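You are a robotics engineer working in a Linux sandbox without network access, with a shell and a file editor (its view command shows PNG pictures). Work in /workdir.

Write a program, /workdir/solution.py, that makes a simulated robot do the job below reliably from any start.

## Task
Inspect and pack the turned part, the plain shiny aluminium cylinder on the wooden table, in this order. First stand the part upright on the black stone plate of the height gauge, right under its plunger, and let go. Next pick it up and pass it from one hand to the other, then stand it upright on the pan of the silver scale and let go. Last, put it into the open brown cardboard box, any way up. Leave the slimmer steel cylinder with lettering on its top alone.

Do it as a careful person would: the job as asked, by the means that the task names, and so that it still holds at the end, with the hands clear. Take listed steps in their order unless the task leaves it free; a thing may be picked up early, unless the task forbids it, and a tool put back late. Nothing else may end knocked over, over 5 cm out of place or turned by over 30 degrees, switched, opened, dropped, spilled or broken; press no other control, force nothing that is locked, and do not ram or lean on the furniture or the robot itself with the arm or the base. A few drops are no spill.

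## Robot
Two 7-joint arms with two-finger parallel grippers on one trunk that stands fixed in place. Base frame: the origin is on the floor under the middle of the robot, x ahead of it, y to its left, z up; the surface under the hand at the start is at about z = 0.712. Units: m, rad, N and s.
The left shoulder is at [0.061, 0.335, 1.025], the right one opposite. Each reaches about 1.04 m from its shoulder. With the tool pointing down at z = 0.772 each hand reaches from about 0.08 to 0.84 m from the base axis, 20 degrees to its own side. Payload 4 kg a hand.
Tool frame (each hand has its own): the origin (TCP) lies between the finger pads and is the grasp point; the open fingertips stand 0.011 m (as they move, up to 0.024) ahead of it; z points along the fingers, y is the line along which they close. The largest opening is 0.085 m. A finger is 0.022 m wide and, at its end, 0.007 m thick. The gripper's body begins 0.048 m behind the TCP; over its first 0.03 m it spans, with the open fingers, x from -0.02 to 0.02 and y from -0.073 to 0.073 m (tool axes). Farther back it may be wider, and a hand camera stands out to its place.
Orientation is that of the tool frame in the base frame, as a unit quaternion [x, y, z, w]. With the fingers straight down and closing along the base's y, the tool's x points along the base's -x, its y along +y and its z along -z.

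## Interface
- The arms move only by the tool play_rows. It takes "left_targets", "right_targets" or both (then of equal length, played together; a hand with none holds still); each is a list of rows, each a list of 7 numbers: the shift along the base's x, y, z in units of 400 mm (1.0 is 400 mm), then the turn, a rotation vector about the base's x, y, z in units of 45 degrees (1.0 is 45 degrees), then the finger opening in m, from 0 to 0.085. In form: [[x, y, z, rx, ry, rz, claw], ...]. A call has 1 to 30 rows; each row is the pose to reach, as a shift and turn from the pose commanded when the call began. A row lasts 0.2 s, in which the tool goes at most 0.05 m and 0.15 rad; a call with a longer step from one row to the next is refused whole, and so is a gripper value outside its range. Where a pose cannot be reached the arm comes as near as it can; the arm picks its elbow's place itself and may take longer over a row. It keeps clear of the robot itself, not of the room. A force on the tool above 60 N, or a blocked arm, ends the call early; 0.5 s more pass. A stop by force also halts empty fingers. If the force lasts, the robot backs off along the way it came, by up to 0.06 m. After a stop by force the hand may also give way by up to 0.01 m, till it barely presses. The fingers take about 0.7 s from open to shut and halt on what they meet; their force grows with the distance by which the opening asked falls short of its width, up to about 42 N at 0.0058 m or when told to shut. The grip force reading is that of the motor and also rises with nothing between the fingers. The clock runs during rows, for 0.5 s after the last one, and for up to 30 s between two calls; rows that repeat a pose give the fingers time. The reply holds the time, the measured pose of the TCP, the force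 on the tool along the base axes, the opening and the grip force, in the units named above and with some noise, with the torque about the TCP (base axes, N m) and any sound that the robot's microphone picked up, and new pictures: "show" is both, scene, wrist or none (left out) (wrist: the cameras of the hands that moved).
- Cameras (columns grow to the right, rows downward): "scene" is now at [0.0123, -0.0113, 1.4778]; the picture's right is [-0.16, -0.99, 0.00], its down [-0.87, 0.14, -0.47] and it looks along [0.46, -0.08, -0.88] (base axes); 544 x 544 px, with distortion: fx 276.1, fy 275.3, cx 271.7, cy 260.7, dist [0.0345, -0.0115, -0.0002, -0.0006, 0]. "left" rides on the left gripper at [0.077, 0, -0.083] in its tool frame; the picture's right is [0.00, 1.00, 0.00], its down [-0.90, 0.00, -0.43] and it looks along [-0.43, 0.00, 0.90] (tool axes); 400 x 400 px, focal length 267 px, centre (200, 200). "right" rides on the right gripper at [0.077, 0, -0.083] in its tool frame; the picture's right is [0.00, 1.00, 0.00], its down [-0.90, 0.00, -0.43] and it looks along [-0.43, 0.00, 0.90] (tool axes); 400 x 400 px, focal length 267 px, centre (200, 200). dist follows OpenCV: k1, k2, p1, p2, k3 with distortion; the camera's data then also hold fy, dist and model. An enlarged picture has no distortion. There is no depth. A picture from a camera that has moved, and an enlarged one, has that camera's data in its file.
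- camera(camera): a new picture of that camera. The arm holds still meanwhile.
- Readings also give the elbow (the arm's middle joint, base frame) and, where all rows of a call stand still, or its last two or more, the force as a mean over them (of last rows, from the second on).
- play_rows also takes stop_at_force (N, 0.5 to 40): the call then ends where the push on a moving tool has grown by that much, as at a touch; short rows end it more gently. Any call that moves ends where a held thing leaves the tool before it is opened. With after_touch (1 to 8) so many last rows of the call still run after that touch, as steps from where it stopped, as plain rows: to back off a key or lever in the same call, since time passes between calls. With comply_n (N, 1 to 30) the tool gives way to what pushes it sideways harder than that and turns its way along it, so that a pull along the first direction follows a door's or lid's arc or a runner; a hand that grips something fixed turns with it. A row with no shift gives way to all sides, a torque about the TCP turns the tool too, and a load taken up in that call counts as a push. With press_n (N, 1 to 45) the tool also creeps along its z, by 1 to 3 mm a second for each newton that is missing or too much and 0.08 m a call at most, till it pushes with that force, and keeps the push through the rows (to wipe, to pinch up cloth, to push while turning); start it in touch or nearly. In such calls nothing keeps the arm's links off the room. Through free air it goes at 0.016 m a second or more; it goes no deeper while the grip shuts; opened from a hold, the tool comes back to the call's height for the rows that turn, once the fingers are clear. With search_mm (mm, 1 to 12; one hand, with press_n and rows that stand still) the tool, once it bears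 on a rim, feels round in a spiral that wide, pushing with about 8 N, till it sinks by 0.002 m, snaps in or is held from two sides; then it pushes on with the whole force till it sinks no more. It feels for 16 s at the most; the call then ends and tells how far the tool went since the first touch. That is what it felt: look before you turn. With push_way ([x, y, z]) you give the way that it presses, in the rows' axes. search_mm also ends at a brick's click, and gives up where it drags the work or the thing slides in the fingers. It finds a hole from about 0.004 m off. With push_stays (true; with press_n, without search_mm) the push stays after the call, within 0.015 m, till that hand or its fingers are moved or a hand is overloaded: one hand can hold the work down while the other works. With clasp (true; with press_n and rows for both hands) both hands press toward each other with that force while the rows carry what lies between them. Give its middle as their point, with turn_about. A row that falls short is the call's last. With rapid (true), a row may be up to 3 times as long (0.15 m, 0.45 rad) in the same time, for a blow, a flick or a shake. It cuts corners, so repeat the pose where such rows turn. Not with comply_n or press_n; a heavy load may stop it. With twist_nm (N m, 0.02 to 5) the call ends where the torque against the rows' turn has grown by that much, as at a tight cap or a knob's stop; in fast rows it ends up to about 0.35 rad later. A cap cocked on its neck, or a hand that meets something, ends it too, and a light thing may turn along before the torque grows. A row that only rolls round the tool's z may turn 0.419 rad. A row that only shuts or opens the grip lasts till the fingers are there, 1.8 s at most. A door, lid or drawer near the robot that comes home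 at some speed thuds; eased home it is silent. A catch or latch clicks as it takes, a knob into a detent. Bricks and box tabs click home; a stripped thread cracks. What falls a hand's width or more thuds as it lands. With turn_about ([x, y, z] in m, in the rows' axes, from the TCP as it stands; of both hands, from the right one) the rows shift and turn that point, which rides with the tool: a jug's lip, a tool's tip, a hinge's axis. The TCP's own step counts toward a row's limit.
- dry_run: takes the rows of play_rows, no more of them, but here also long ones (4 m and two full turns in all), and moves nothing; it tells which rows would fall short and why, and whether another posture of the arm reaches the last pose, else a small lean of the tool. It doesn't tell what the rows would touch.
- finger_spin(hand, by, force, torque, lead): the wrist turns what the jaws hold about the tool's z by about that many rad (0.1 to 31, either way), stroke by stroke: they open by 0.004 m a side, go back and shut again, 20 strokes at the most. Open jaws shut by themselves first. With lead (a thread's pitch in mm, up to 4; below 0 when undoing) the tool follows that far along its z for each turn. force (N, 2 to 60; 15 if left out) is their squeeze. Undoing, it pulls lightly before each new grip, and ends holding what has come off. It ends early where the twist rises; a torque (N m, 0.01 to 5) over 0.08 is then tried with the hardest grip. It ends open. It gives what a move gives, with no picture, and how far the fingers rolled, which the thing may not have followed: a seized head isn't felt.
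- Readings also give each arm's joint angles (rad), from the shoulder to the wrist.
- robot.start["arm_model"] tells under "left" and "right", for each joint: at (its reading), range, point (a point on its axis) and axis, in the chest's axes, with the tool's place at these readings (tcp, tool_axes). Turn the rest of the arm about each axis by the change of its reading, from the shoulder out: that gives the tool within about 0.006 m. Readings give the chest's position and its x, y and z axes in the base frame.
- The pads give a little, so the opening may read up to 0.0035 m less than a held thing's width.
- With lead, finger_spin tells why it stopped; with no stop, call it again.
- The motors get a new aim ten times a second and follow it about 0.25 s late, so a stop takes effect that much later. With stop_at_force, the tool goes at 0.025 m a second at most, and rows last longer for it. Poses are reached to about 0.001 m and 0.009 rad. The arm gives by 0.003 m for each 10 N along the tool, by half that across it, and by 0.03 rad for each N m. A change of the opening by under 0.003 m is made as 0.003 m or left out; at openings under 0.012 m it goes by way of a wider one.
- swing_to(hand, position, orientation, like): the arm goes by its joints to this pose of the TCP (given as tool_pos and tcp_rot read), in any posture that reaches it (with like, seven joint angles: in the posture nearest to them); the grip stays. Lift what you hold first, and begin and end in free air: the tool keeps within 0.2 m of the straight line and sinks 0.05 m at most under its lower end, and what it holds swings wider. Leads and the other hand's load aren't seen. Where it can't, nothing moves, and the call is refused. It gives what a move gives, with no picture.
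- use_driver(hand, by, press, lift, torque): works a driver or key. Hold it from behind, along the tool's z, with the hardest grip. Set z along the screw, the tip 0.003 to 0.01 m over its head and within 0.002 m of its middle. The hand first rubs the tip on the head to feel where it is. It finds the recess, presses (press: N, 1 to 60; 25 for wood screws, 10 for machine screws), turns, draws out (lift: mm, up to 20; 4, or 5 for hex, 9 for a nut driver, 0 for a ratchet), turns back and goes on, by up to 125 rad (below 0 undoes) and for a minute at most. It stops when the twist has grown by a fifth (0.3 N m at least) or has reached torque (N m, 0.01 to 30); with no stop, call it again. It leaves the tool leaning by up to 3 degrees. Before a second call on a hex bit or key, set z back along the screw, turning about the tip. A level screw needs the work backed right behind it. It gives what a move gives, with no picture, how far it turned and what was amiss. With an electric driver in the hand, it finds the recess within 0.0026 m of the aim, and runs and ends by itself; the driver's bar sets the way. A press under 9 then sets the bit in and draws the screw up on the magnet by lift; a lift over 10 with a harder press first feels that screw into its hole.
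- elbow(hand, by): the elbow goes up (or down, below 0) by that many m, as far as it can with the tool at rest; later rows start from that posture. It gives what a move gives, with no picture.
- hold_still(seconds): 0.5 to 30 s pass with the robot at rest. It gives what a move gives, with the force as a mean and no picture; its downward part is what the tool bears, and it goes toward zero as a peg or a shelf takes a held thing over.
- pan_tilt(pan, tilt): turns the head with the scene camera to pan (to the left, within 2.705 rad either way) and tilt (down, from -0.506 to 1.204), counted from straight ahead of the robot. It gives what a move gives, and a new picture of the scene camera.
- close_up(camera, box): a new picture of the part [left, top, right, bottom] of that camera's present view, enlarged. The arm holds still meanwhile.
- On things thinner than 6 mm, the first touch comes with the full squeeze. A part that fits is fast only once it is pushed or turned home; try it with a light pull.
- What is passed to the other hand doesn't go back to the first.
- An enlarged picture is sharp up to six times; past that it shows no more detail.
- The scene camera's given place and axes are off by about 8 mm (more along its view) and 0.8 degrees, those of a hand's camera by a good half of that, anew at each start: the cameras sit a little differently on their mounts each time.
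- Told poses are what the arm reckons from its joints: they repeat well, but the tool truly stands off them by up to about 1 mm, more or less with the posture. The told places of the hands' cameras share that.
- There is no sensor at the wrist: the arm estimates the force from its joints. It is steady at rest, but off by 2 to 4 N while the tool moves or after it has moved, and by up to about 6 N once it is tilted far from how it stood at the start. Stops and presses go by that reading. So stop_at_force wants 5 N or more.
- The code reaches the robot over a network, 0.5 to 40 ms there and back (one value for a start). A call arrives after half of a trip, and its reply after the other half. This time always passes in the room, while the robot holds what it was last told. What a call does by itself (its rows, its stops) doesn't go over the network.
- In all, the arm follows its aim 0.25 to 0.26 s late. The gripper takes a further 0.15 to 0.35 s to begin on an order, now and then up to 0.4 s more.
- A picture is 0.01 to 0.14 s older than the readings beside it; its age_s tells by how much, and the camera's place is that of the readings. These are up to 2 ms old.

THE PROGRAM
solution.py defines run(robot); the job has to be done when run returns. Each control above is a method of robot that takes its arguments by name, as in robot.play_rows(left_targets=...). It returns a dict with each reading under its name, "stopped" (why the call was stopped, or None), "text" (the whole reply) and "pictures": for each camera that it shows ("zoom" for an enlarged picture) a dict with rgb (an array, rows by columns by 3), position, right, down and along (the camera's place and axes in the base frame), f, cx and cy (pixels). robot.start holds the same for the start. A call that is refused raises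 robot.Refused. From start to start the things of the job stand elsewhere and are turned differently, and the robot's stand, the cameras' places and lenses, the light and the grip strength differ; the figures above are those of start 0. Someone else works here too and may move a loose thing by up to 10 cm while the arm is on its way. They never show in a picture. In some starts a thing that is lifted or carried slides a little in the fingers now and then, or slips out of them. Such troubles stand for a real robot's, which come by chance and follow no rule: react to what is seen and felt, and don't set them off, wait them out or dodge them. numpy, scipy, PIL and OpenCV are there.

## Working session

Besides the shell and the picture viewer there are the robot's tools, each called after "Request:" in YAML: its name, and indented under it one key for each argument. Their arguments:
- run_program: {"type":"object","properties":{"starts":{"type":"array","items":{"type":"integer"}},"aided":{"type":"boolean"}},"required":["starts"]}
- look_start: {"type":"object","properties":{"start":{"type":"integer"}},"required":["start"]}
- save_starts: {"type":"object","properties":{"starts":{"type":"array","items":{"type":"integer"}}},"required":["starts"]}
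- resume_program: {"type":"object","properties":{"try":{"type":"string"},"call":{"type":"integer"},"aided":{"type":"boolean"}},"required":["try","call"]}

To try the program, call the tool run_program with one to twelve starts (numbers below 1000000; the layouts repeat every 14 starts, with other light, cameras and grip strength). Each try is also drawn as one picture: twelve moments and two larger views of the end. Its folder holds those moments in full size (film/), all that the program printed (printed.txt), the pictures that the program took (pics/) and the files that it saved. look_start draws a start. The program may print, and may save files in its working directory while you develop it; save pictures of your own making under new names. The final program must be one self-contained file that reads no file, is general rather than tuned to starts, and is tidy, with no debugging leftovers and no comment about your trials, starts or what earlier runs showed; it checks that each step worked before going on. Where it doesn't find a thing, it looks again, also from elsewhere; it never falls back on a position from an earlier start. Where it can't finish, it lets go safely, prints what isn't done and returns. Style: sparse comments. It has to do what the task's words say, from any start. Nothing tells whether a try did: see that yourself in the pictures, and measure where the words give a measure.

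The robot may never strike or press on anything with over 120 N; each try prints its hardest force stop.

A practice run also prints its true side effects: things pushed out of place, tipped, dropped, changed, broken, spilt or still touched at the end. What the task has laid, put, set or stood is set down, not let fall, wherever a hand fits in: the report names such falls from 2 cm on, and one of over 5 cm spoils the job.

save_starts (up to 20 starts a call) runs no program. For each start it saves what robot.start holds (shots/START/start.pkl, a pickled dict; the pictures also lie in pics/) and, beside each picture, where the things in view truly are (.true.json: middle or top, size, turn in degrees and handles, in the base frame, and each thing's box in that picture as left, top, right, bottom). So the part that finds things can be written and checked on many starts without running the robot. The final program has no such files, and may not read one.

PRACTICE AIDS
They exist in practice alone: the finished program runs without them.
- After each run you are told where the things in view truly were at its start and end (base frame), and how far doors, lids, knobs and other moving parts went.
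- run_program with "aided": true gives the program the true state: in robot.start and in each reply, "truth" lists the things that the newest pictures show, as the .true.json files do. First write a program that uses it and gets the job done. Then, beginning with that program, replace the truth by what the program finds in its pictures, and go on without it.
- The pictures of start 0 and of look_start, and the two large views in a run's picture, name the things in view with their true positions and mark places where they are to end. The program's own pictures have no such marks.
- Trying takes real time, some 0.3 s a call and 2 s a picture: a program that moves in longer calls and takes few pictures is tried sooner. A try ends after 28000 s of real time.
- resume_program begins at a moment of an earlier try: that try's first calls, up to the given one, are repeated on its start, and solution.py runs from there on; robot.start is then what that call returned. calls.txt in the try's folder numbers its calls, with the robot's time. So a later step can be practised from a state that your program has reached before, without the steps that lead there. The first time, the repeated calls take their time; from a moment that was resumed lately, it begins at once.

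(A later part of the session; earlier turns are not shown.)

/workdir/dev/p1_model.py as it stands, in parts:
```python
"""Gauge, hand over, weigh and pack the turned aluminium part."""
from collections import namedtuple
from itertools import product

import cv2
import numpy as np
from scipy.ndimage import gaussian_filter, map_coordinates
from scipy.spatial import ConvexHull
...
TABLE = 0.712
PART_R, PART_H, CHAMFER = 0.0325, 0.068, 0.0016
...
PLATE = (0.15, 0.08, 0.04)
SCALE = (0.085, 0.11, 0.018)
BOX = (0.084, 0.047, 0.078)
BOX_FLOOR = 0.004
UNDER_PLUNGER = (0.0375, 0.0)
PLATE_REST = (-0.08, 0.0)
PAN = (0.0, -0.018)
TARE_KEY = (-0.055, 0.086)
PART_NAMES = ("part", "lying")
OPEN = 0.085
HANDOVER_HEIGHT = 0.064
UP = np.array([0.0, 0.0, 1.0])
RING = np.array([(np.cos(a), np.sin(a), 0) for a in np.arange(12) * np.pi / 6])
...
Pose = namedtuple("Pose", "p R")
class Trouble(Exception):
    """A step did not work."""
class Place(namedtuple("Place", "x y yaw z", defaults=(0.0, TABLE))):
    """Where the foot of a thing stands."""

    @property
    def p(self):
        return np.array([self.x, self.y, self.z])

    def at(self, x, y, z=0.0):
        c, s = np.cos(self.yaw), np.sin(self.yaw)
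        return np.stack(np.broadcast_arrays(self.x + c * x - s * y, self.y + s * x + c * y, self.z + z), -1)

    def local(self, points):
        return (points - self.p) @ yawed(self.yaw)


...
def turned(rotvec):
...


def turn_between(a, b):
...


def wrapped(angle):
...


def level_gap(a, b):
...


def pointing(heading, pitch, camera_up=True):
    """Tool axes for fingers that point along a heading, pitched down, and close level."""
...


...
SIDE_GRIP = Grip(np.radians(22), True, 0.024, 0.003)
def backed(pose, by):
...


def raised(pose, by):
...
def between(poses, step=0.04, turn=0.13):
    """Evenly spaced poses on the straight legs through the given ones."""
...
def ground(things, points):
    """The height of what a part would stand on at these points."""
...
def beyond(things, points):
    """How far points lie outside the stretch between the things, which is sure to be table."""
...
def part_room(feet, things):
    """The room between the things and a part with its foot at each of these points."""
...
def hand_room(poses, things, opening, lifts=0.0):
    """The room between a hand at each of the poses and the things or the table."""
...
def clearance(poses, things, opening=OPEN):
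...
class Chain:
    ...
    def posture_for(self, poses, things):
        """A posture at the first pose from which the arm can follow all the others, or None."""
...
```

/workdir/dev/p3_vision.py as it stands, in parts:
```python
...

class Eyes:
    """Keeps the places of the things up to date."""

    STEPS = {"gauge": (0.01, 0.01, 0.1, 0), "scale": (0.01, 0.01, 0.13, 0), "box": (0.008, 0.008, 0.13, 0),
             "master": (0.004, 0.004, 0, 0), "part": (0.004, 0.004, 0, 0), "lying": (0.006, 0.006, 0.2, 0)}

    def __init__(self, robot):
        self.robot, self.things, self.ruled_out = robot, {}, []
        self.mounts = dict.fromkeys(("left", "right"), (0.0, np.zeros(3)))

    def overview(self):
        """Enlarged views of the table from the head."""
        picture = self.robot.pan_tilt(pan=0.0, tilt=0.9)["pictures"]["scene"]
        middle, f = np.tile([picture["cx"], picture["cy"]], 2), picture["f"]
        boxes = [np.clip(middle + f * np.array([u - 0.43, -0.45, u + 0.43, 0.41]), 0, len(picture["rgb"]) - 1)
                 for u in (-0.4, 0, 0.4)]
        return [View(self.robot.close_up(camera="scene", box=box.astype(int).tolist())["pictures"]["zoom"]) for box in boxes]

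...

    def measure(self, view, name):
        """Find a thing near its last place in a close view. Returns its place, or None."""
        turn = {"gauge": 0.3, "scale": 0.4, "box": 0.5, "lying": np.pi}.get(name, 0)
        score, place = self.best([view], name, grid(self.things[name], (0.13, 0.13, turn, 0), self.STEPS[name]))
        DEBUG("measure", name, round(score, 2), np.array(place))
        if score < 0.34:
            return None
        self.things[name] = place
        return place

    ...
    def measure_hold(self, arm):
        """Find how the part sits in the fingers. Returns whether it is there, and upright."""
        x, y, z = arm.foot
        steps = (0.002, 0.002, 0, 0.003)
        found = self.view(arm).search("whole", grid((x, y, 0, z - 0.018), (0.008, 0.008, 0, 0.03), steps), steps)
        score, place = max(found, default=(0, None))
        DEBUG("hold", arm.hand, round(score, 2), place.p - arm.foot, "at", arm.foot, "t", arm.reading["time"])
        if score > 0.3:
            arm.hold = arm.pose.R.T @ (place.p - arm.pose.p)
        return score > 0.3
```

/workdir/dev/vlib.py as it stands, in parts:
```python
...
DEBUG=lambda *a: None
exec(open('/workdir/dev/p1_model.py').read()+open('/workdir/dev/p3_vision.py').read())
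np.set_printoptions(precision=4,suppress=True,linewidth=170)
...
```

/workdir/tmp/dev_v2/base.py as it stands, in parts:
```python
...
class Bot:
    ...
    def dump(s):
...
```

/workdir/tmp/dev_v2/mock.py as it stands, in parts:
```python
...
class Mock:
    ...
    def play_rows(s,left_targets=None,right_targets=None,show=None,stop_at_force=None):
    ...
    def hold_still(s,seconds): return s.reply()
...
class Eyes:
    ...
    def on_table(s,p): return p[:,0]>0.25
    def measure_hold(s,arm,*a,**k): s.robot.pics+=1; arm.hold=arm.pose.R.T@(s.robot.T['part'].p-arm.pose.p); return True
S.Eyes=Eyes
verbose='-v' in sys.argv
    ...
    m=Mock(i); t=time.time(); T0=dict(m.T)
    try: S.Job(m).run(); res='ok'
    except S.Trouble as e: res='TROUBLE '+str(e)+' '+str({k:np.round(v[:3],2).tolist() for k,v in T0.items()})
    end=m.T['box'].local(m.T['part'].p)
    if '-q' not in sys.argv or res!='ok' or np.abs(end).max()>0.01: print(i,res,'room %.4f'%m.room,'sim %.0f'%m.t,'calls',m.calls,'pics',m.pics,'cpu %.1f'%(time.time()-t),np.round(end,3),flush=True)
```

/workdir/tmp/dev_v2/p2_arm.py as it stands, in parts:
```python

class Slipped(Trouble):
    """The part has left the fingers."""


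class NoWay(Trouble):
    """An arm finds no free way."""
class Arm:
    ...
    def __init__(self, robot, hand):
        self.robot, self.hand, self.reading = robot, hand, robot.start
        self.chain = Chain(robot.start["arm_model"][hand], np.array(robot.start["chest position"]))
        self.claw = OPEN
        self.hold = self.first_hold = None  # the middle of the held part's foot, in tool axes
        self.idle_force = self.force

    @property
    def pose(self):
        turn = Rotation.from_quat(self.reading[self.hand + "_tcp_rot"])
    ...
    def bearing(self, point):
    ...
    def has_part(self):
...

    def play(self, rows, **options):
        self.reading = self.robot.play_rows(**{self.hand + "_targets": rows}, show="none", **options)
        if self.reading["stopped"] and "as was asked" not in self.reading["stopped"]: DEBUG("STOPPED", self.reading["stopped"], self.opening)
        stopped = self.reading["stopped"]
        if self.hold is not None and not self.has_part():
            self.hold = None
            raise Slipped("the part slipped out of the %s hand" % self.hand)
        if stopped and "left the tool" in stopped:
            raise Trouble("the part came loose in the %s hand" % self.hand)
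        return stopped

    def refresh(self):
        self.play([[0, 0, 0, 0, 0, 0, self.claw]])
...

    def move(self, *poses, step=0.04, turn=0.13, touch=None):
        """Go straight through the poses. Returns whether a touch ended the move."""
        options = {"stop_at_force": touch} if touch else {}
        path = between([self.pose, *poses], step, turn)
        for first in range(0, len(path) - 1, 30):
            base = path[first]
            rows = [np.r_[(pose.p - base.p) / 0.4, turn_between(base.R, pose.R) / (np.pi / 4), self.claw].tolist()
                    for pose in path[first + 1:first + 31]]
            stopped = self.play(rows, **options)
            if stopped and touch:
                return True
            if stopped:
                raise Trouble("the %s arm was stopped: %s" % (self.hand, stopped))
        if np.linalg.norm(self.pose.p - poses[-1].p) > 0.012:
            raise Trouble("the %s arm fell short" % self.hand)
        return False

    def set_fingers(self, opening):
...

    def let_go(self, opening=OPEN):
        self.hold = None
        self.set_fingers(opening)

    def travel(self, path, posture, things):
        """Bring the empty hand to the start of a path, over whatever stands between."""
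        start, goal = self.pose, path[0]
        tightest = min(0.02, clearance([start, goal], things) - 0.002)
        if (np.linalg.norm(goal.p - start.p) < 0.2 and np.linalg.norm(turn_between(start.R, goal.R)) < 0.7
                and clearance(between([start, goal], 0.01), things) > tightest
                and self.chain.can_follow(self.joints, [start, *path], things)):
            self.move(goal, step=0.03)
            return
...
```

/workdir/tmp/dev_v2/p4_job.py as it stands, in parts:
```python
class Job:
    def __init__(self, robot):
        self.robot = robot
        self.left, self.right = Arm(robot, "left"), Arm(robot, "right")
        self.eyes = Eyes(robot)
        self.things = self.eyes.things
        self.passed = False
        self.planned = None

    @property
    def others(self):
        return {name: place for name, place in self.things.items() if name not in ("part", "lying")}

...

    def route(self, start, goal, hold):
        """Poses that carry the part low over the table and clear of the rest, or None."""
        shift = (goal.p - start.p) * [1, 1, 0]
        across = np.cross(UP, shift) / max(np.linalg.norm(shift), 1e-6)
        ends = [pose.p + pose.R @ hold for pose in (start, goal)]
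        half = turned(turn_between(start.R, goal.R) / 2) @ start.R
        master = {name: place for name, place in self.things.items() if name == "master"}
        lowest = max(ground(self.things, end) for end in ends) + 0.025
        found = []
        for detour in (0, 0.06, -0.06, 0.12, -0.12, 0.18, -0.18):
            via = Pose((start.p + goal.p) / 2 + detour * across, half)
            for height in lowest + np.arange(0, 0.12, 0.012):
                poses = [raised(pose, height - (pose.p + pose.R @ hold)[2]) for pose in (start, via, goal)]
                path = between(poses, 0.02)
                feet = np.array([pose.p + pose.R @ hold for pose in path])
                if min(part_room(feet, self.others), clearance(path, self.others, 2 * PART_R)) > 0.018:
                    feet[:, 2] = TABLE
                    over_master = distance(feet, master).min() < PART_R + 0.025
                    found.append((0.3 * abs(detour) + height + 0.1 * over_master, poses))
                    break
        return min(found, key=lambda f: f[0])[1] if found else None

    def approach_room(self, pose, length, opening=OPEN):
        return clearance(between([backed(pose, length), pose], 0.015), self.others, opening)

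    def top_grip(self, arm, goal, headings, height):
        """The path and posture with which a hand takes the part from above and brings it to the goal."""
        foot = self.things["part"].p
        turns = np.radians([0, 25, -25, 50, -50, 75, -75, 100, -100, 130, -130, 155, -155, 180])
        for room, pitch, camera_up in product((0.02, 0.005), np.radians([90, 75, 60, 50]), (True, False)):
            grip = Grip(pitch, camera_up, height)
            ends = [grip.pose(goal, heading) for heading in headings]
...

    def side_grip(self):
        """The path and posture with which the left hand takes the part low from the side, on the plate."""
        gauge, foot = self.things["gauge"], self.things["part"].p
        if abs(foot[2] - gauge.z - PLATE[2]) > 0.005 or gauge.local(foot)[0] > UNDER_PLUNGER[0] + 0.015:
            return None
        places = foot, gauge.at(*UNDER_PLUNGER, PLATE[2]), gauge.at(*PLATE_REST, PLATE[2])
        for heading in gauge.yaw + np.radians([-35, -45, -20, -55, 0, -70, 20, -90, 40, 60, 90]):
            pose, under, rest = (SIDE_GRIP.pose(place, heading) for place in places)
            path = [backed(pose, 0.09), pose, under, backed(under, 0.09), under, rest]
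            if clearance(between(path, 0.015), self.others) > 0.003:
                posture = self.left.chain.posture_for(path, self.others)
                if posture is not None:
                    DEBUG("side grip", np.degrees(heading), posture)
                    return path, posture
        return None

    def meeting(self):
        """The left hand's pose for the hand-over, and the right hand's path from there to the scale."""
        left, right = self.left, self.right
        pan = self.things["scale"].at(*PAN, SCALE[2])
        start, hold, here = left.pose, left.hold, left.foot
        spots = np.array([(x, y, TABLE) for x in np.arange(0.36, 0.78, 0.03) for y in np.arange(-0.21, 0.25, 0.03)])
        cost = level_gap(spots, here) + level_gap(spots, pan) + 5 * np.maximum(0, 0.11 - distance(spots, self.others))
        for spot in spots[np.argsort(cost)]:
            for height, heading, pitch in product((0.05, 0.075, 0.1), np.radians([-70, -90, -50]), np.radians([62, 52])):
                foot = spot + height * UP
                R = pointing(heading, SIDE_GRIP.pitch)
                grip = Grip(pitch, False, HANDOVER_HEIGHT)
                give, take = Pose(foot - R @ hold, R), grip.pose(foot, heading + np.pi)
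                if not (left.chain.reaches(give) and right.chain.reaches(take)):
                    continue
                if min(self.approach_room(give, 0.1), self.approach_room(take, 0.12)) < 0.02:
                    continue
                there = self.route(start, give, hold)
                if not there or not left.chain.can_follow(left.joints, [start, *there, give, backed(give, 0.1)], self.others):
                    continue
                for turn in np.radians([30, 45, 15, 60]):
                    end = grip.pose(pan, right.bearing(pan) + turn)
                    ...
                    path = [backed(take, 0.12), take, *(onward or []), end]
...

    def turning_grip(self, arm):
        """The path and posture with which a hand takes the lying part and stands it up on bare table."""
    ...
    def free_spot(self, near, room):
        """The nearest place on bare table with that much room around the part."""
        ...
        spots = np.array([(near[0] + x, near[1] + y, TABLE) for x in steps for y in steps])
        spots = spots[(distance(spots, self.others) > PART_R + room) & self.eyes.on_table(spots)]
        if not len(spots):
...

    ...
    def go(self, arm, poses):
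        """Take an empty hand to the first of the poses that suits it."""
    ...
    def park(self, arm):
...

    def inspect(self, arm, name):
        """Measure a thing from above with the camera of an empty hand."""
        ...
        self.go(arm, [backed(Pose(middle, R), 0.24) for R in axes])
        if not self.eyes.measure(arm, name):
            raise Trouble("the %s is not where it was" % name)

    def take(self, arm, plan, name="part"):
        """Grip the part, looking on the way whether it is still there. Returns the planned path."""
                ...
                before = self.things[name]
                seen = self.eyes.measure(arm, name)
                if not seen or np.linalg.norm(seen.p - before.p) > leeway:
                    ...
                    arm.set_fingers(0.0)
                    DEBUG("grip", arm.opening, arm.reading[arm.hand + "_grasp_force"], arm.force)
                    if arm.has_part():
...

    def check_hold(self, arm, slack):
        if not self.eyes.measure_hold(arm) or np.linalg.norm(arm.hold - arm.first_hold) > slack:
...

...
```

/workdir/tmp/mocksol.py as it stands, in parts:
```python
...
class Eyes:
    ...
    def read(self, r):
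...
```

```bash
cd /workdir; python3 - <<'E'
s=open('dev/p1_model.py').read()
s=s.replace("from scipy.ndimage import gaussian_filter, map_coordinates","from scipy.ndimage import gaussian_filter, map_coordinates, maximum_filter1d, minimum_filter1d")
open('dev/p1_model.py','w').write(s)

s=open('dev/p3_vision.py').read()
s=s.replace('def measure(self, view, name):','def measure(self, view, name, least=0.3):').replace("if score < 0.34:","if score < least:")
s=s.replace("if score > 0.3:\n            arm.hold","if score > 0.28:\n            arm.hold").replace("return score > 0.3\n","return score > 0.28\n")
open('dev/p3_vision.py','w').write(s)

s=open('dev/p2_arm.py').read()
s=s.replace('''class Slipped(Trouble):
    """The part has left the fingers."""


''','')
s=s.replace('''        self.idle_force = self.force

    @property
    def pose''','''        self.lost_at = None

    @property
    def pose''')
s=s.replace('''    @property
    def force(self):
        return np.array(self.reading[self.hand + "_wrist_force"])

''','')
a=s.index("    def play("); b=s.index("    def move(")
s=s[:a]+'''    def play(self, rows, **options):
        self.reading = self.robot.play_rows(**{self.hand + "_targets": rows}, show="none", **options)
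        if self.reading["stopped"] and "as was asked" not in self.reading["stopped"]: DEBUG("STOPPED", self.reading["stopped"], self.opening)
        if self.hold is not None and not self.has_part():
            self.lost_at, self.hold = self.foot, None
            raise Trouble("the part slipped out of the %s hand" % self.hand)
        return self.reading["stopped"]

    def keep(self, foot):
        self.hold = self.first_hold = self.pose.R.T @ (foot - self.pose.p)

'''+s[b:]
s=s.replace("if stopped and touch:","if stopped and touch and \"left the tool\" not in stopped:")
a=s.index("    def let_go("); b=s.index("    def travel(")
s=s[:a]+'''    def let_go(self, opening=OPEN):
        self.hold = None
        for _ in range(3):
            self.set_fingers(opening)
            if self.opening > opening - 0.004:
                return
        raise Trouble("the %s hand does not open" % self.hand)

'''+s[b:]
open('dev/p2_arm.py','w').write(s)

s=open('dev/p4_job.py').read()
s=s.replace('''        self.passed = False
        self.planned = None
''','''        self.over_pan = None
        self.lost = False
''')
s=s.replace('if name not in ("part", "lying")}','if name not in PART_NAMES}')
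a=s.index("    def route("); b=s.index("    def approach_room(")
s=s[:a]+'''    def route(self, start, goal, hold):
        """Poses that carry the part as low as is safe, round what it must not fall on, or None."""
        shift = (goal.p - start.p) * [1, 1, 0]
        across = np.cross(UP, shift) / max(np.linalg.norm(shift), 1e-6)
        half = turned(turn_between(start.R, goal.R) / 2) @ start.R
        spared = self.things["master"].p, self.things["scale"].at(*TARE_KEY)
        heights = np.arange(0.016, 0.15, 0.006)
        for margin in (0.015, 0.004):
            found = []
            for detour in (0, 0.06, -0.06, 0.12, -0.12, 0.18, -0.18):
                line = between([start, Pose((start.p + goal.p) / 2 + detour * across, half), goal], 0.025, 0.12)
                feet = np.array([pose.p + pose.R @ hold for pose in line])
                lifts = TABLE + heights[:, None] - feet[:, 2]
                free = np.minimum(part_room(feet + lifts[..., None] * UP, self.others),
                                  hand_room(line, self.others, 2 * PART_R, lifts)) > margin
                level = minimum_filter1d(maximum_filter1d(free.argmax(0), 7), 5)
                chosen = level, np.arange(len(line))
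                if free[chosen].all():
                    risk = sum(level_gap(feet, spot) < PART_R + 0.03 for spot in spared) + 20 * beyond(self.things, feet)
                    cost = (0.03 + heights[level] + 0.1 * risk).sum() + 0.1 * abs(detour)
                    found.append((cost, list(map(raised, line, lifts[chosen]))))
            if found:
                return min(found, key=lambda f: f[0])[1]
        return None

    def is_flat_under(self, foot):
        """Whether the part, let down from here, would stand squarely."""
        levels = ground(self.things, foot + 0.8 * PART_R * RING)
        return np.ptp(levels) < 0.001 and part_room(np.r_[foot[:2], levels[0] + 0.012], self.others) > 0.006

'''+s[b:]
a=s.index("    def side_grip("); b=s.index("    def meeting(")
s=s[:a]+'''    def slide_way(self, foot, spot):
        """The part's way over the plate to a spot on it, first back from the column if it stands beside that."""
        gauge = self.things["gauge"]
        x, y, _ = gauge.local(foot)
        return [gauge.at(min(x, UNDER_PLUNGER[0]), y, PLATE[2]), gauge.at(*spot, PLATE[2])]

    def side_grip(self):
        """The path and posture with which the left hand takes the part low from the side, on the plate."""
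        gauge, foot = self.things["gauge"], self.things["part"].p
        if abs(foot[2] - gauge.z - PLATE[2]) > 0.005:
            return None
        places = foot, *self.slide_way(foot, UNDER_PLUNGER), gauge.at(*PLATE_REST, PLATE[2])
        for heading in gauge.yaw + np.radians([-35, -45, -20, -55, 0, -70, 20, -90, 40, 60, 90]):
            pose, corner, under, rest = (SIDE_GRIP.pose(place, heading) for place in places)
            path = [backed(pose, 0.09), pose, corner, under, backed(under, 0.09), under, rest]
            if clearance(between(path, 0.015), self.others) > 0.003:
                posture = self.left.chain.posture_for(path, self.others)
                if posture is not None:
                    DEBUG("side grip", np.degrees(heading), posture)
                    return path, posture
        return None

'''+s[b:]
s=s.replace("& self.eyes.on_table(spots)]","& (beyond(self.things, spots) == 0)]")
a=s.index("    def inspect("); b=s.index("    def take(")
s=s[:a]+'''    def look_down(self, arm, point, height):
        axes = [pointing(arm.bearing(point) + turn, pitch) for pitch, turn
                in product(np.radians([60, 75, 45, 30]), np.radians([0, 30, -30, 60, -60, 90, -90, 135, -135]))]
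        self.go(arm, [backed(Pose(point, R), height) for R in axes])
        return self.eyes.view(arm)

    def sweep(self):
        """Views of the table from both hands."""
        views = []
        for arm, side in ((self.left, 1), (self.right, -1)):
            for x, y in ((0.42, 0.35), (0.7, 0.35), (0.7, 0.05), (0.42, 0.05)):
                with suppress(Trouble):
                    views.append(self.look_down(arm, np.array([x, side * y, TABLE + 0.2]), 0.2))
            self.park(arm)
        return views

    def inspect(self, arm, name):
        """Measure a thing from above, and rule its place out if it is not there."""
        self.eyes.ruled_out.append((name, self.things[name]))
        view = self.look_down(arm, self.things[name].p + 0.04 * UP, 0.24)
        if not self.eyes.measure(view, name, 0.4):
            raise Trouble("the %s is not where it seemed to be" % ("part" if name in PART_NAMES else name))
        self.eyes.ruled_out.pop()
        if name == "scale":
            self.eyes.turn_scale(view)

    def look(self, arm, name):
        return self.eyes.measure(self.eyes.view(arm), name)

'''+s[b:]
s=s.replace("seen = self.eyes.measure(arm, name)","seen = self.look(arm, name)").replace("if not self.eyes.measure(arm, name):\n                raise Trouble(\"the part is not","if not self.look(arm, name):\n                raise Trouble(\"the part is not")
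s=s.replace(', arm.reading[arm.hand + "_grasp_force"], arm.force)',', arm.reading[arm.hand + "_grasp_force"])')
a=s.index("    def check_hold(")
s=s[:a]+'''    def check_hold(self, arm, slack=0.01):
        if not self.eyes.measure_hold(arm) or np.linalg.norm(arm.hold - arm.first_hold) > slack:
            raise Trouble("the part has slid in the %s hand" % arm.hand)

    def carry(self, arm, foot, R):
        """Bring the held part over a place. Pauses to check the hold, but not over an edge."""
        hold = arm.hold
        route = self.route(arm.pose, Pose(foot - R @ hold, R), hold)
        if not route:
            raise Trouble("no free way for the part")
        flat = [self.is_flat_under(pose.p + pose.R @ hold) for pose in route] + [False]
        leg = []
        for i, pose in enumerate(route):
            leg.append(Pose(pose.p + pose.R @ (hold - arm.hold), pose.R))
            if i == len(route) - 1 or (flat[i] and (i == 0 or len(leg) > 2 or not flat[i + 1])):
                arm.move(*leg, step=0.03)
                self.check_hold(arm)
                leg = []

    def lower(self, arm, level):
        """Lower the held part till it bears on something. Returns whether that was felt."""
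        down = raised(arm.pose, level - arm.foot[2])
        if arm.pose.p[2] > down.p[2] + 0.004 and arm.move(raised(down, 0.004), step=0.005, touch=9):
            return True
        return arm.move(raised(down, -0.012), step=0.001, touch=7)

    def release(self, arm, opening=OPEN):
        foot = arm.foot
        self.things["part"] = Place(*foot[:2], 0.0, ground(self.things, foot))
        arm.let_go(opening)

    def set_down(self, arm, foot, opening=OPEN):
        """Stand the held part at the place that it hangs over, and let go."""
        arm.move(Pose(arm.pose.p + (foot - arm.foot) * [1, 1, 0], arm.pose.R))
        for _ in range(2):
            touched = self.lower(arm, foot[2])
            self.check_hold(arm, 0.04)
            DEBUG("set down", touched, arm.foot - foot)
            if abs(arm.foot[2] - foot[2]) < 0.005:
                self.release(arm, opening)
                return
        raise Trouble("the part did not come to rest where it should")

    def slide(self, spot):
        """Slide the part over the plate, so that it meets only the plunger's tapered tip."""
        arm = self.left
        pose, foot = arm.pose, arm.foot
        way = [Pose(pose.p + (to - foot) * [1, 1, 0] + 0.001 * UP, pose.R) for to in self.slide_way(foot, spot)]
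        if arm.move(*way, step=0.005, touch=15):
            raise Trouble("the part caught on the gauge")

    def confirm(self, arm, foot, within):
        """Draw the hand back and see whether the part stands by itself at its place."""
        arm.move(backed(arm.pose, 0.09), step=0.015)
        self.robot.hold_still(seconds=1.5)
        part = self.look(arm, "part")
        DEBUG("confirm", part and part.p - foot)
        return part and np.linalg.norm(part.p - foot) < within

    def stand_up(self, arm):
        path = self.take(arm, lambda: self.turning_grip(arm), "lying")
        arm.move(*path[2:4], step=0.02, turn=0.1)
        arm.keep(arm.pose.p + 0.008 * arm.pose.R[:, 2] - PART_H / 2 * UP)
        self.check_hold(arm, 0.02)
        self.set_down(arm, np.r_[arm.foot[:2], TABLE])
        arm.move(backed(arm.pose, 0.09), step=0.02)

    def bring(self, arm, goal, headings=None, height=0.043):
        """Take the part from above, wherever it is, and carry it over the goal."""
        if headings is None:
            headings = arm.bearing(goal) + np.radians([0, -20, 20, -40, 40, -60, 60])
        if "lying" in self.things:
            self.stand_up(arm)
        path = self.take(arm, lambda: self.top_grip(arm, goal, headings, height))
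        self.carry(arm, goal, path[-1].R)

    def take_from_side(self):
        """Grip the part low from the side, first standing it on the free end of the plate if need be."""
        arm = self.left
        if "lying" in self.things or not self.side_grip():
            rest = self.things["gauge"].at(*PLATE_REST, PLATE[2])
            self.bring(arm, rest)
            self.set_down(arm, rest)
            arm.move(backed(arm.pose, 0.09), step=0.02)
        self.take(arm, self.side_grip)
        self.check_hold(arm, 0.007)

    def put_down(self, arm):
        """Stand a part that is badly held on the nearest flat place."""
        self.eyes.measure_hold(arm)
        if not self.is_flat_under(arm.foot):
            goal = Pose(self.free_spot(arm.foot, 0.02) - arm.pose.R @ arm.hold, arm.pose.R)
            arm.move(*(self.route(arm.pose, goal, arm.hold) or [arm.pose]), step=0.03)
        level = ground(self.things, arm.foot)
        if not self.lower(arm, level) and level > TABLE:
            self.lower(arm, TABLE)
        self.release(arm, 0.08)

    def clear_hands(self):
        """Let go of the part safely, and draw both hands back."""
        for arm in (self.right, self.left):
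            try:
                arm.set_fingers(arm.claw)
                if arm.hold is not None:
                    self.put_down(arm)
            except Trouble:
                if arm.hold is not None:
                    self.lower(arm, TABLE)
                    self.release(arm, 0.08)
            if arm.lost_at is not None:
                self.things["part"] = Place(*arm.lost_at[:2], 0.0, ground(self.things, arm.lost_at))
                arm.lost_at = None
            if arm.claw < 0.08:
                arm.let_go(0.08)
            if arm.pose.p[2] < TABLE + 0.2:
                arm.move(backed(arm.pose, 0.1), step=0.01, touch=20)
            arm.let_go()

    # The steps of the job

    def look_round(self):
        """Find everything from the head, then measure each thing from close by."""
        self.park(self.left)
        self.park(self.right)
        views = self.eyes.overview() + (self.sweep() if self.lost else [])
        self.lost = True
        self.eyes.survey(views)
        part = "part" if "part" in self.things else "lying"
        on_right = self.things[part].y < -0.1
        for name in ["box", "scale"] + [part] * int(on_right):
            self.inspect(self.right, name)
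        self.park(self.right)
        for name in ["gauge", "master"] + [part] * int(not on_right):
            self.inspect(self.left, name)
        self.lost, self.eyes.ruled_out = False, []

    def gauge(self):
        self.take_from_side()
        self.slide(UNDER_PLUNGER)
        self.release(self.left)
        if not self.confirm(self.left, self.things["gauge"].at(*UNDER_PLUNGER, PLATE[2]), 0.006):
            raise Trouble("the part is not under the plunger")

    def hand_over(self):
        left, right = self.left, self.right
        self.take_from_side()
        self.slide(PLATE_REST)
        self.check_hold(left)
        give, path, posture = self.meeting()
        right.travel(path, posture, self.others)
        meet = give.p + give.R @ left.hold
        self.carry(left, meet, give.R)
        left.move(Pose(meet - give.R @ left.hold, give.R), step=0.015)
        right.move(backed(path[1], 0.05), step=0.02)
        self.check_hold(left)
        if right.move(Pose(path[1].p + left.foot - meet, path[1].R), step=0.005, touch=9):
            raise Trouble("the right hand met something")
        self.check_hold(left, 0.012)
        right.set_fingers(0.0)
        if not right.has_part():
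            raise Trouble("the right hand missed the part")
        right.keep(left.foot)
        left.let_go()
        left.move(backed(left.pose, 0.1), step=0.015)
        right.set_fingers(0.0)
        self.over_pan = path[-1].R

    def weigh(self):
        arm = self.right
        pan = self.things["scale"].at(*PAN, SCALE[2])
        if arm.hold is None:
            self.park(self.left)
            self.bring(arm, pan)
        else:
            self.check_hold(arm)
            self.carry(arm, pan, self.over_pan)
        if self.eyes.has_moved(self.eyes.view(arm), "scale"):
            raise Trouble("the scale has been moved")
        self.set_down(arm, pan)
        if not self.confirm(arm, pan, 0.025):
            raise Trouble("the part is not on the pan")

    def pack(self):
        arm, box = self.right, self.things["box"]
        self.park(self.left)
        floor = box.at(0, 0, BOX_FLOOR)
        self.bring(arm, floor, box.yaw + np.radians([90, -90, 75, 105, -75, -105]), 0.049)
        if self.eyes.has_moved(self.eyes.view(arm), "box"):
            raise Trouble("the box has been moved")
        self.set_down(arm, floor, 0.08)
        arm.move(raised(arm.pose, 0.05), step=0.01)
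        arm.move(backed(arm.pose, 0.05), step=0.02)
        arm.let_go()
        view = self.look_down(arm, floor + 0.04 * UP, 0.24)
        if not (self.eyes.measure(view, "box") and self.eyes.measure(view, "part") and self.is_packed()):
            raise Trouble("the part is not in the box")

    def is_packed(self):
        inside = [self.things["box"].local(self.things[name].p) for name in PART_NAMES if name in self.things]
        return any(abs(x) < BOX[0] and abs(y) < BOX[1] for x, y, _ in inside)

    def attempt(self, step, first):
        """Do a step; after any trouble, free the hands and look round before the next go. Returns whether it worked."""
        for again in range(TRIES):
            try:
                if again:
                    self.clear_hands()
                if again or first:
                    self.look_round()
                step()
                return True
            except (Trouble, self.robot.Refused) as why:
                DEBUG("TROUBLE", why, self.left.reading["time"], self.right.reading["time"])
                print("Trouble:", why)
        return False

    def withdraw(self):
        for action in (self.clear_hands, lambda: self.park(self.right), lambda: self.park(self.left)):
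            with suppress(Trouble, self.robot.Refused):
                action()


def run(robot):
    job = Job(robot)
    steps = [(job.gauge, "stood under the plunger"), (job.hand_over, "passed to the other hand"),
             (job.weigh, "stood on the scale"), (job.pack, "put into the box")]
    while steps and job.attempt(steps[0][0], first=not job.things):
        steps.pop(0)
    job.withdraw()
    print("Not done: the part was not " + ", nor ".join(name for _, name in steps) if steps else "Done.")
'''
open('dev/p4_job.py','w').write(s)
s=open('dev/p1_model.py').read()
s=s.replace("from collections import namedtuple\n","from collections import namedtuple\nfrom contextlib import suppress\n").replace("OPEN = 0.085\n","OPEN = 0.085\nTRIES = 10\n")
open('dev/p1_model.py','w').write(s)
E
cat > dev/p5_dev.py <<'E'


import pickle
np.set_printoptions(precision=4, suppress=True, linewidth=200)
def DEBUG(*a):
    with open('log.txt','a') as f: print(*a,file=f)
LOG, TRUE = [], {}
def read_truth(r):
    for t in r.get('truth') or []:
        n={'turned aluminium part':'part','small shipping box':'box','bench scale':'scale','steel setting master':'master','height gauge':'gauge'}.get(t['name'])
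        if t['name']=='bench scale pan':
            y=wrapped(np.radians(t['yaw']-180)); TRUE['scale']=Place(*Place(*t['top'][:2],y).at(0,0.018)[:2],y)
        if t['name']=='measuring spot':
            y=wrapped(np.radians(t['yaw']-180)); TRUE['gauge']=Place(*Place(*t['top'][:2],y).at(-0.035,0)[:2],y)
        if n:
            TRUE[n]=Place(t['centre'][0],t['centre'][1],wrapped(np.radians(t['yaw']-180)),t['foot_top_z'][0])
            if n=='part': TRUE['tilt']=(t['tilt'],)
class Spy:
    def __init__(s,robot): s.r=robot; s.job=None
    def __getattr__(s,k):
        f=getattr(s.r,k)
        if k not in('camera','close_up'): return f
        def g(**kw):
            import inspect
            r=f(**kw); read_truth(r); cam=kw['camera']; arm=s.job.right if cam=='right' else s.job.left
            tag='/'.join(x.function for x in inspect.stack()[1:5] if x.function in('measure_hold','inspect','sweep','take','confirm','overview','pack','weigh'))
            LOG.append(dict(tag=tag,cam=cam,pic=list(r['pictures'].values())[0],true={k:tuple(v) for k,v in TRUE.items()},truth=r.get('truth'),pose=tuple(arm.pose),opening=arm.opening,hold=arm.hold,t=arm.reading['time'],things={k:tuple(v) for k,v in s.job.things.items()}))
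            DEBUG('pic',len(LOG)-1,tag,cam,*(['true part',np.array(TRUE['part']),TRUE['tilt']] if 'part' in TRUE else []))
            return r
        return g
_Job, _run = Job, run
class Job(_Job):
    def __init__(s,robot):
        super().__init__(robot); robot.job=s; hook(s)
def hook(job): pass
def run(robot):
    try: _run(Spy(robot))
    finally: pickle.dump(LOG, open("shots.pkl", "wb"))
E
cat > dev/build.sh <<'E'
cd /workdir; cat dev/p1_model.py dev/p2_arm.py dev/p3_vision.py dev/p4_job.py > tmp/mocksol.py; cat tmp/mocksol.py dev/p5_dev.py $1 > solution.py
E
python3 - <<'E'
s=open('/workdir/dev/mock.py').read()
a=s.index("class Eyes:"); b=s.index("S.Eyes=Eyes")
s=s[:a]+'''class Eyes:
    def __init__(s,robot): s.robot=robot; s.things={}; s.ruled_out=[]
    def overview(s): return []
    def view(s,arm): s.robot.pics+=1
    def survey(s,*a,**k): s.things.update(s.robot.T)
    def turn_scale(s,v): pass
    def has_moved(s,v,n): return False
    def measure(s,view,name,*a,**k): s.things[name]=s.robot.T[name]; return s.things[name]
    def measure_hold(s,arm,*a,**k): s.robot.pics+=1; arm.hold=arm.pose.R.T@(s.robot.T['part'].p-arm.pose.p); return True
'''+s[b:]
a=s.index("    try: S.Job(m).run()"); b=s.index("    end=m.T")
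s=s[:a]+'''    out=[]; S.print=lambda *a: out.append(' '.join(map(str,a))); S.run(m)
    res='ok' if out==['Done.'] else str(out[:2]+out[-1:])+' '+str({k:np.round(v[:3],2).tolist() for k,v in T0.items()})
'''+s[b:]
s=s.replace("or np.abs(end).max()>0.01","or np.abs(end).max()>0.01 or m.room<0.003")
open('/workdir/dev/mock.py','w').write(s)
E
sh dev/build.sh; export OMP_NUM_THREADS=1;  (timeout 500 python3 dev/mock.py 0 14 > tmp/m1.txt &  timeout 500 python3 dev/mock.py 14 44 -q > tmp/m2.txt; wait); cat tmp/m1.txt tmp/m2.txt
```

```text
0 ok room 0.0100 sim 215 calls 99 pics 53 cpu 1.3 [ 0.    -0.     0.004]
1 ok room 0.0101 sim 212 calls 101 pics 56 cpu 1.7 [-0.    -0.     0.004]
2 ok room 0.0101 sim 209 calls 96 pics 51 cpu 1.3 [0.    0.    0.004]
3 ok room 0.0082 sim 214 calls 96 pics 50 cpu 1.2 [ 0.    -0.     0.004]
4 ok room 0.0101 sim 202 calls 96 pics 52 cpu 1.4 [-0.     0.     0.004]
5 ok room 0.0086 sim 208 calls 98 pics 53 cpu 1.4 [0.    0.    0.004]
6 ok room 0.0101 sim 207 calls 97 pics 52 cpu 1.3 [-0.    -0.     0.004]
7 ok room 0.0101 sim 207 calls 97 pics 52 cpu 2.8 [0.    0.    0.004]
8 ok room 0.0084 sim 203 calls 98 pics 55 cpu 1.2 [ 0.    -0.     0.004]
9 ok room 0.0101 sim 201 calls 95 pics 51 cpu 1.5 [0.    0.    0.004]
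10 ok room 0.0101 sim 209 calls 99 pics 54 cpu 1.3 [-0.    -0.     0.004]
11 ok room 0.0101 sim 210 calls 95 pics 49 cpu 1.1 [-0.     0.     0.004]
12 ok room 0.0101 sim 211 calls 99 pics 54 cpu 2.5 [ 0.    -0.     0.004]
13 ok room 0.0101 sim 211 calls 100 pics 56 cpu 1.4 [0.    0.    0.004]
```

Request:
run_program:
  starts: [3,4,8,10,12,14,16,17,18,20]
  aided: true

```text
start 3: the program ran to its end; ended at 241 s after 154 calls; force stops 0; side effects: none; picture: runs/010_start3/film.png
truly, at the start (base frame, m): turned aluminium part middle [0.375, 0.069, 0.746], turned 5.0 degrees; measuring spot top [0.705, 0.236, 0.752], turned 180.0 degrees; bench scale pan top [0.69, -0.182, 0.73], turned 180.0 degrees; small shipping box middle [0.442, -0.278, 0.751], turned -157.0 degrees; zero button middle [0.692, 0.248, 0.89], slid to -0.0 (shut 0.0, open 0.004); gauge plunger middle [0.71, 0.236, 0.831], slid to -0.0 (shut 0.0, open 0.01); height gauge middle [0.67, 0.236, 0.832], turned 180.0 degrees; steel setting master middle [0.35, 0.216, 0.746], turned 180.0 degrees; bench scale middle [0.69, -0.164, 0.721], turned 180.0 degrees; bench scale tare button middle [0.635, -0.078, 0.731], slid to -0.0 (shut 0.0, open 0.002)
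truly, at the end (base frame, m): turned aluminium part middle [0.445, -0.279, 0.75], turned -172.0 degrees; measuring spot top [0.705, 0.236, 0.752], turned 180.0 degrees; bench scale pan top [0.69, -0.182, 0.73], turned 180.0 degrees; small shipping box middle [0.442, -0.278, 0.751], turned -157.0 degrees; steel setting master middle [0.35, 0.216, 0.746], turned 180.0 degrees
truly, parts that move: zero button slides from 0 (shut) to 4 (open) mm: -0 at the start, -0 to -0 on the way, -0 at the end; gauge plunger slides from 0 (shut) to 10 (open) mm: -0 at the start, -0 to 0.9 on the way, -0 at the end; bench scale tare button slides from 0 (shut) to 2 (open) mm: -0 at the start, -0 to -0 on the way, -0 at the end
Done.

start 4: the program ran to its end; ended at 238 s after 154 calls; force stops 0; side effects: none; picture: runs/010_start4/film.png
truly, at the start (base frame, m): turned aluminium part middle [0.418, -0.076, 0.746], turned 132.0 degrees; measuring spot top [0.685, 0.22, 0.752], turned -180.0 degrees; bench scale pan top [0.67, -0.198, 0.73], turned 180.0 degrees; small shipping box middle [0.425, -0.354, 0.751], turned -23.0 degrees; steel setting master middle [0.33, 0.2, 0.746], turned 180.0 degrees; bench scale tare button middle [0.615, -0.094, 0.731], slid to -0.0 (shut 0.0, open 0.002); height gauge middle [0.65, 0.22, 0.832], turned -180.0 degrees; bench scale middle [0.67, -0.18, 0.721], turned 180.0 degrees
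truly, at the end (base frame, m): turned aluminium part middle [0.424, -0.355, 0.75], turned 64.0 degrees; measuring spot top [0.685, 0.22, 0.752], turned -180.0 degrees; bench scale pan top [0.67, -0.198, 0.73], turned 180.0 degrees; small shipping box middle [0.425, -0.354, 0.751], turned -23.0 degrees
truly, parts that move: bench scale tare button slides from 0 (shut) to 2 (open) mm: -0 at the start, -0 to -0 on the way, -0 at the end; zero button slides from 0 (shut) to 4 (open) mm: -0 at the start, -0 to -0 on the way, -0 at the end; gauge plunger slides from 0 (shut) to 10 (open) mm: -0 at the start, -0 to 0.8 on the way, -0 at the end
Done.

start 8: the program ran to its end; ended at 597 s after 265 calls; force stops 0; side effects: none; picture: runs/010_start8/film.png
truly, at the start (base frame, m): turned aluminium part middle [0.726, -0.092, 0.746], turned -146.0 degrees; measuring spot top [0.887, 0.22, 0.752], turned 180.0 degrees; bench scale pan top [0.872, -0.198, 0.73], turned 180.0 degrees; small shipping box middle [0.441, -0.146, 0.751], turned -172.0 degrees; steel setting master middle [0.532, 0.2, 0.746], turned 180.0 degrees
truly, at the end (base frame, m): turned aluminium part middle [0.726, -0.092, 0.746], turned -146.0 degrees; measuring spot top [0.887, 0.22, 0.752], turned 180.0 degrees; bench scale pan top [0.872, -0.198, 0.73], turned 180.0 degrees; small shipping box middle [0.441, -0.146, 0.751], turned -172.0 degrees
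truly, parts that move: bench scale tare button slides from 0 (shut) to 2 (open) mm: -0 at the start, -0 to -0 on the way, -0 at the end; gauge plunger slides from 0 (shut) to 10 (open) mm: -0 at the start, -0 to -0 on the way, -0 at the end; zero button slides from 0 (shut) to 4 (open) mm: -0 at the start, -0 to -0 on the way, -0 at the end
Trouble: no bare table near the part
Trouble: no bare table near the part
Trouble: the left hand finds no grip on the part
Trouble: no bare table near the part
Trouble: no bare table near the part
Trouble: no bare table near the part
Trouble: no bare table near the part
Trouble: no bare table near the part
Trouble: no bare table near the part
Trouble: no bare table near the part
Not done: the part was not stood under the plunger, nor passed to the other hand, nor stood on the scale, nor put into the box

start 10: the program ran to its end; ended at 304 s after 199 calls; force stops 0; side effects: none; picture: runs/010_start10/film.png
truly, at the start (base frame, m): turned aluminium part middle [0.401, -0.086, 0.746], turned 76.0 degrees; measuring spot top [0.755, 0.115, 0.752], turned -180.0 degrees; bench scale pan top [0.74, -0.303, 0.73], turned 180.0 degrees; small shipping box middle [0.438, -0.324, 0.751], turned -59.0 degrees; steel setting master middle [0.4, 0.095, 0.746], turned 180.0 degrees; gauge plunger middle [0.76, 0.115, 0.831], slid to -0.0 (shut 0.0, open 0.01)
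truly, at the end (base frame, m): turned aluminium part middle [0.438, -0.322, 0.75], turned -11.0 degrees; measuring spot top [0.755, 0.115, 0.752], turned -180.0 degrees; bench scale pan top [0.74, -0.303, 0.73], turned -180.0 degrees; small shipping box middle [0.438, -0.324, 0.751], turned -59.0 degrees
truly, parts that move: gauge plunger slides from 0 (shut) to 10 (open) mm: -0 at the start, -0 to 0.8 on the way, -0 at the end; bench scale tare button slides from 0 (shut) to 2 (open) mm: -0 at the start, -0 to -0 on the way, -0 at the end; zero button slides from 0 (shut) to 4 (open) mm: -0 at the start, -0 to -0 on the way, -0 at the end
Trouble: the part has slid in the left hand
Done.

start 12: the program ran to its end; ended at 253 s after 159 calls; force stops 0; side effects: none; picture: runs/010_start12/film.png
truly, at the start (base frame, m): turned aluminium part middle [0.518, -0.075, 0.746], turned -73.0 degrees; measuring spot top [0.755, 0.214, 0.752], turned 180.0 degrees; bench scale pan top [0.74, -0.204, 0.73], turned 180.0 degrees; small shipping box middle [0.404, -0.358, 0.751], turned -160.0 degrees; zero button middle [0.742, 0.226, 0.89], slid to -0.0 (shut 0.0, open 0.004); gauge plunger middle [0.76, 0.214, 0.831], slid to -0.0 (shut 0.0, open 0.01); steel setting master middle [0.4, 0.194, 0.746], turned 180.0 degrees; height gauge middle [0.72, 0.214, 0.832], turned 180.0 degrees; bench scale tare button middle [0.685, -0.1, 0.731], slid to -0.0 (shut 0.0, open 0.002)
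truly, at the end (base frame, m): turned aluminium part middle [0.404, -0.361, 0.75], turned 91.0 degrees; measuring spot top [0.755, 0.214, 0.752], turned 180.0 degrees; bench scale pan top [0.74, -0.204, 0.73], turned 180.0 degrees; small shipping box middle [0.404, -0.358, 0.751], turned -160.0 degrees
truly, parts that move: zero button slides from 0 (shut) to 4 (open) mm: -0 at the start, -0 to -0 on the way, -0 at the end; gauge plunger slides from 0 (shut) to 10 (open) mm: -0 at the start, -0 to 0.8 on the way, -0 at the end; bench scale tare button slides from 0 (shut) to 2 (open) mm: -0 at the start, -0 to -0 on the way, -0 at the end
Done.

start 14: the program ran to its end; ended at 243 s after 153 calls; force stops 0; side effects: none; picture: runs/010_start14/film.png
truly, at the start (base frame, m): turned aluminium part middle [0.387, 0.115, 0.746], turned 160.0 degrees; measuring spot top [0.65, 0.32, 0.752], turned 180.0 degrees; bench scale pan top [0.635, -0.098, 0.73], turned 180.0 degrees; small shipping box middle [0.371, -0.329, 0.751], turned -114.0 degrees; zero button middle [0.637, 0.332, 0.89], slid to -0.0 (shut 0.0, open 0.004); height gauge middle [0.615, 0.32, 0.832], turned 180.0 degrees; bench scale tare button middle [0.58, 0.006, 0.731], slid to -0.0 (shut 0.0, open 0.002); steel setting master middle [0.295, 0.3, 0.746], turned 180.0 degrees; bench scale middle [0.635, -0.08, 0.721], turned 180.0 degrees
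truly, at the end (base frame, m): turned aluminium part middle [0.371, -0.33, 0.75], turned 27.0 degrees; measuring spot top [0.65, 0.32, 0.752], turned 180.0 degrees; bench scale pan top [0.635, -0.098, 0.73], turned 180.0 degrees; small shipping box middle [0.371, -0.329, 0.751], turned -114.0 degrees; steel setting master middle [0.295, 0.3, 0.746], turned 180.0 degrees; height gauge middle [0.615, 0.32, 0.832], turned 180.0 degrees
truly, parts that move: zero button slides from 0 (shut) to 4 (open) mm: -0 at the start, -0 to -0 on the way, -0 at the end; bench scale tare button slides from 0 (shut) to 2 (open) mm: -0 at the start, -0 to -0 on the way, -0 at the end; gauge plunger slides from 0 (shut) to 10 (open) mm: -0 at the start, -0 to 0.8 on the way, -0 at the end
Done.

start 16: the program ran to its end; ended at 248 s after 154 calls; force stops 0; side effects: none; picture: runs/010_start16/film.png
truly, at the start (base frame, m): turned aluminium part middle [0.389, 0.088, 0.746], turned 89.0 degrees; measuring spot top [0.705, 0.206, 0.752], turned 180.0 degrees; bench scale pan top [0.69, -0.212, 0.73], turned 180.0 degrees; small shipping box middle [0.325, -0.085, 0.751], turned 141.0 degrees; zero button middle [0.692, 0.218, 0.89], slid to -0.0 (shut 0.0, open 0.004); steel setting master middle [0.35, 0.186, 0.746], turned 180.0 degrees; bench scale tare button middle [0.635, -0.108, 0.731], slid to -0.0 (shut 0.0, open 0.002); bench scale middle [0.69, -0.194, 0.721], turned 180.0 degrees; gauge plunger middle [0.71, 0.206, 0.831], slid to -0.0 (shut 0.0, open 0.01); height gauge middle [0.67, 0.206, 0.832], turned 180.0 degrees
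truly, at the end (base frame, m): turned aluminium part middle [0.326, -0.085, 0.75], turned 13.0 degrees; measuring spot top [0.705, 0.206, 0.752], turned 180.0 degrees; bench scale pan top [0.69, -0.212, 0.73], turned 180.0 degrees; small shipping box middle [0.325, -0.085, 0.751], turned 141.0 degrees
truly, parts that move: zero button slides from 0 (shut) to 4 (open) mm: -0 at the start, -0 to -0 on the way, -0 at the end; bench scale tare button slides from 0 (shut) to 2 (open) mm: -0 at the start, -0 to -0 on the way, -0 at the end; gauge plunger slides from 0 (shut) to 10 (open) mm: -0 at the start, -0 to 0.8 on the way, -0 at the end
Done.

start 17: the program ran to its end; ended at 340 s after 198 calls; force stops 0; side effects: none; picture: runs/010_start17/film.png
truly, at the start (base frame, m): turned aluminium part middle [0.375, 0.069, 0.746], turned 5.0 degrees; measuring spot top [0.705, 0.236, 0.752], turned 180.0 degrees; bench scale pan top [0.69, -0.182, 0.73], turned 180.0 degrees; small shipping box middle [0.442, -0.278, 0.751], turned -157.0 degrees; zero button middle [0.692, 0.248, 0.89], slid to -0.0 (shut 0.0, open 0.004); steel setting master middle [0.35, 0.216, 0.746], turned 180.0 degrees; gauge plunger middle [0.71, 0.236, 0.831], slid to -0.0 (shut 0.0, open 0.01); bench scale middle [0.69, -0.164, 0.721], turned 180.0 degrees; bench scale tare button middle [0.635, -0.078, 0.731], slid to -0.0 (shut 0.0, open 0.002); height gauge middle [0.67, 0.236, 0.832], turned 180.0 degrees
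truly, at the end (base frame, m): turned aluminium part middle [0.441, -0.282, 0.75], turned -145.0 degrees; measuring spot top [0.705, 0.236, 0.752], turned 180.0 degrees; bench scale pan top [0.69, -0.182, 0.73], turned 180.0 degrees; small shipping box middle [0.442, -0.278, 0.751], turned -157.0 degrees; steel setting master middle [0.35, 0.216, 0.746], turned 180.0 degrees
truly, parts that move: zero button slides from 0 (shut) to 4 (open) mm: -0 at the start, -0 to -0 on the way, -0 at the end; gauge plunger slides from 0 (shut) to 10 (open) mm: -0 at the start, -0 to 0.9 on the way, -0 at the end; bench scale tare button slides from 0 (shut) to 2 (open) mm: -0 at the start, -0 to -0 on the way, -0 at the end
Trouble: the part has slid in the left hand
Done.

start 18: the program ran to its end; ended at 434 s after 247 calls; force stops 0; side effects: none; picture: runs/010_start18/film.png
truly, at the start (base frame, m): turned aluminium part middle [0.418, -0.076, 0.746], turned 132.0 degrees; measuring spot top [0.685, 0.22, 0.752], turned 180.0 degrees; bench scale pan top [0.67, -0.198, 0.73], turned 180.0 degrees; small shipping box middle [0.425, -0.354, 0.751], turned -23.0 degrees; steel setting master middle [0.33, 0.2, 0.746], turned 180.0 degrees; bench scale tare button middle [0.615, -0.094, 0.731], slid to -0.0 (shut 0.0, open 0.002); height gauge middle [0.65, 0.22, 0.832], turned 180.0 degrees; bench scale middle [0.67, -0.18, 0.721], turned 180.0 degrees
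truly, at the end (base frame, m): turned aluminium part middle [0.425, -0.355, 0.75], turned 94.0 degrees; measuring spot top [0.685, 0.22, 0.752], turned 180.0 degrees; bench scale pan top [0.67, -0.198, 0.73], turned 180.0 degrees; small shipping box middle [0.425, -0.354, 0.751], turned -23.0 degrees
truly, parts that move: bench scale tare button slides from 0 (shut) to 2 (open) mm: -0 at the start, -0 to -0 on the way, -0 at the end; zero button slides from 0 (shut) to 4 (open) mm: -0 at the start, -0 to -0 on the way, -0 at the end; gauge plunger slides from 0 (shut) to 10 (open) mm: -0 at the start, -0 to 0.8 on the way, -0 at the end
Trouble: the part has slid in the left hand
Trouble: the part slipped out of the right hand
Done.

start 20: the program ran to its end; ended at 249 s after 159 calls; force stops 0; side effects: none; picture: runs/010_start20/film.png
truly, at the start (base frame, m): turned aluminium part middle [0.562, 0.087, 0.746], turned -179.0 degrees; measuring spot top [0.705, 0.288, 0.752], turned -180.0 degrees; bench scale pan top [0.69, -0.13, 0.73], turned 180.0 degrees; small shipping box middle [0.398, -0.386, 0.751], turned -76.0 degrees; steel setting master middle [0.35, 0.268, 0.746], turned 180.0 degrees; bench scale tare button middle [0.635, -0.026, 0.731], slid to -0.0 (shut 0.0, open 0.002); bench scale middle [0.69, -0.112, 0.721], turned 180.0 degrees; height gauge middle [0.67, 0.288, 0.832], turned -180.0 degrees
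truly, at the end (base frame, m): turned aluminium part middle [0.397, -0.385, 0.75], turned 55.0 degrees; measuring spot top [0.705, 0.288, 0.752], turned -180.0 degrees; bench scale pan top [0.69, -0.13, 0.73], turned -180.0 degrees; small shipping box middle [0.398, -0.386, 0.751], turned -76.0 degrees; steel setting master middle [0.35, 0.268, 0.746], turned 180.0 degrees
truly, parts that move: bench scale tare button slides from 0 (shut) to 2 (open) mm: -0 at the start, -0 to -0 on the way, -0 at the end; zero button slides from 0 (shut) to 4 (open) mm: -0 at the start, -0 to -0 on the way, -0 at the end; gauge plunger slides from 0 (shut) to 10 (open) mm: -0 at the start, -0 to 0.8 on the way, -0 at the end
Done.
```

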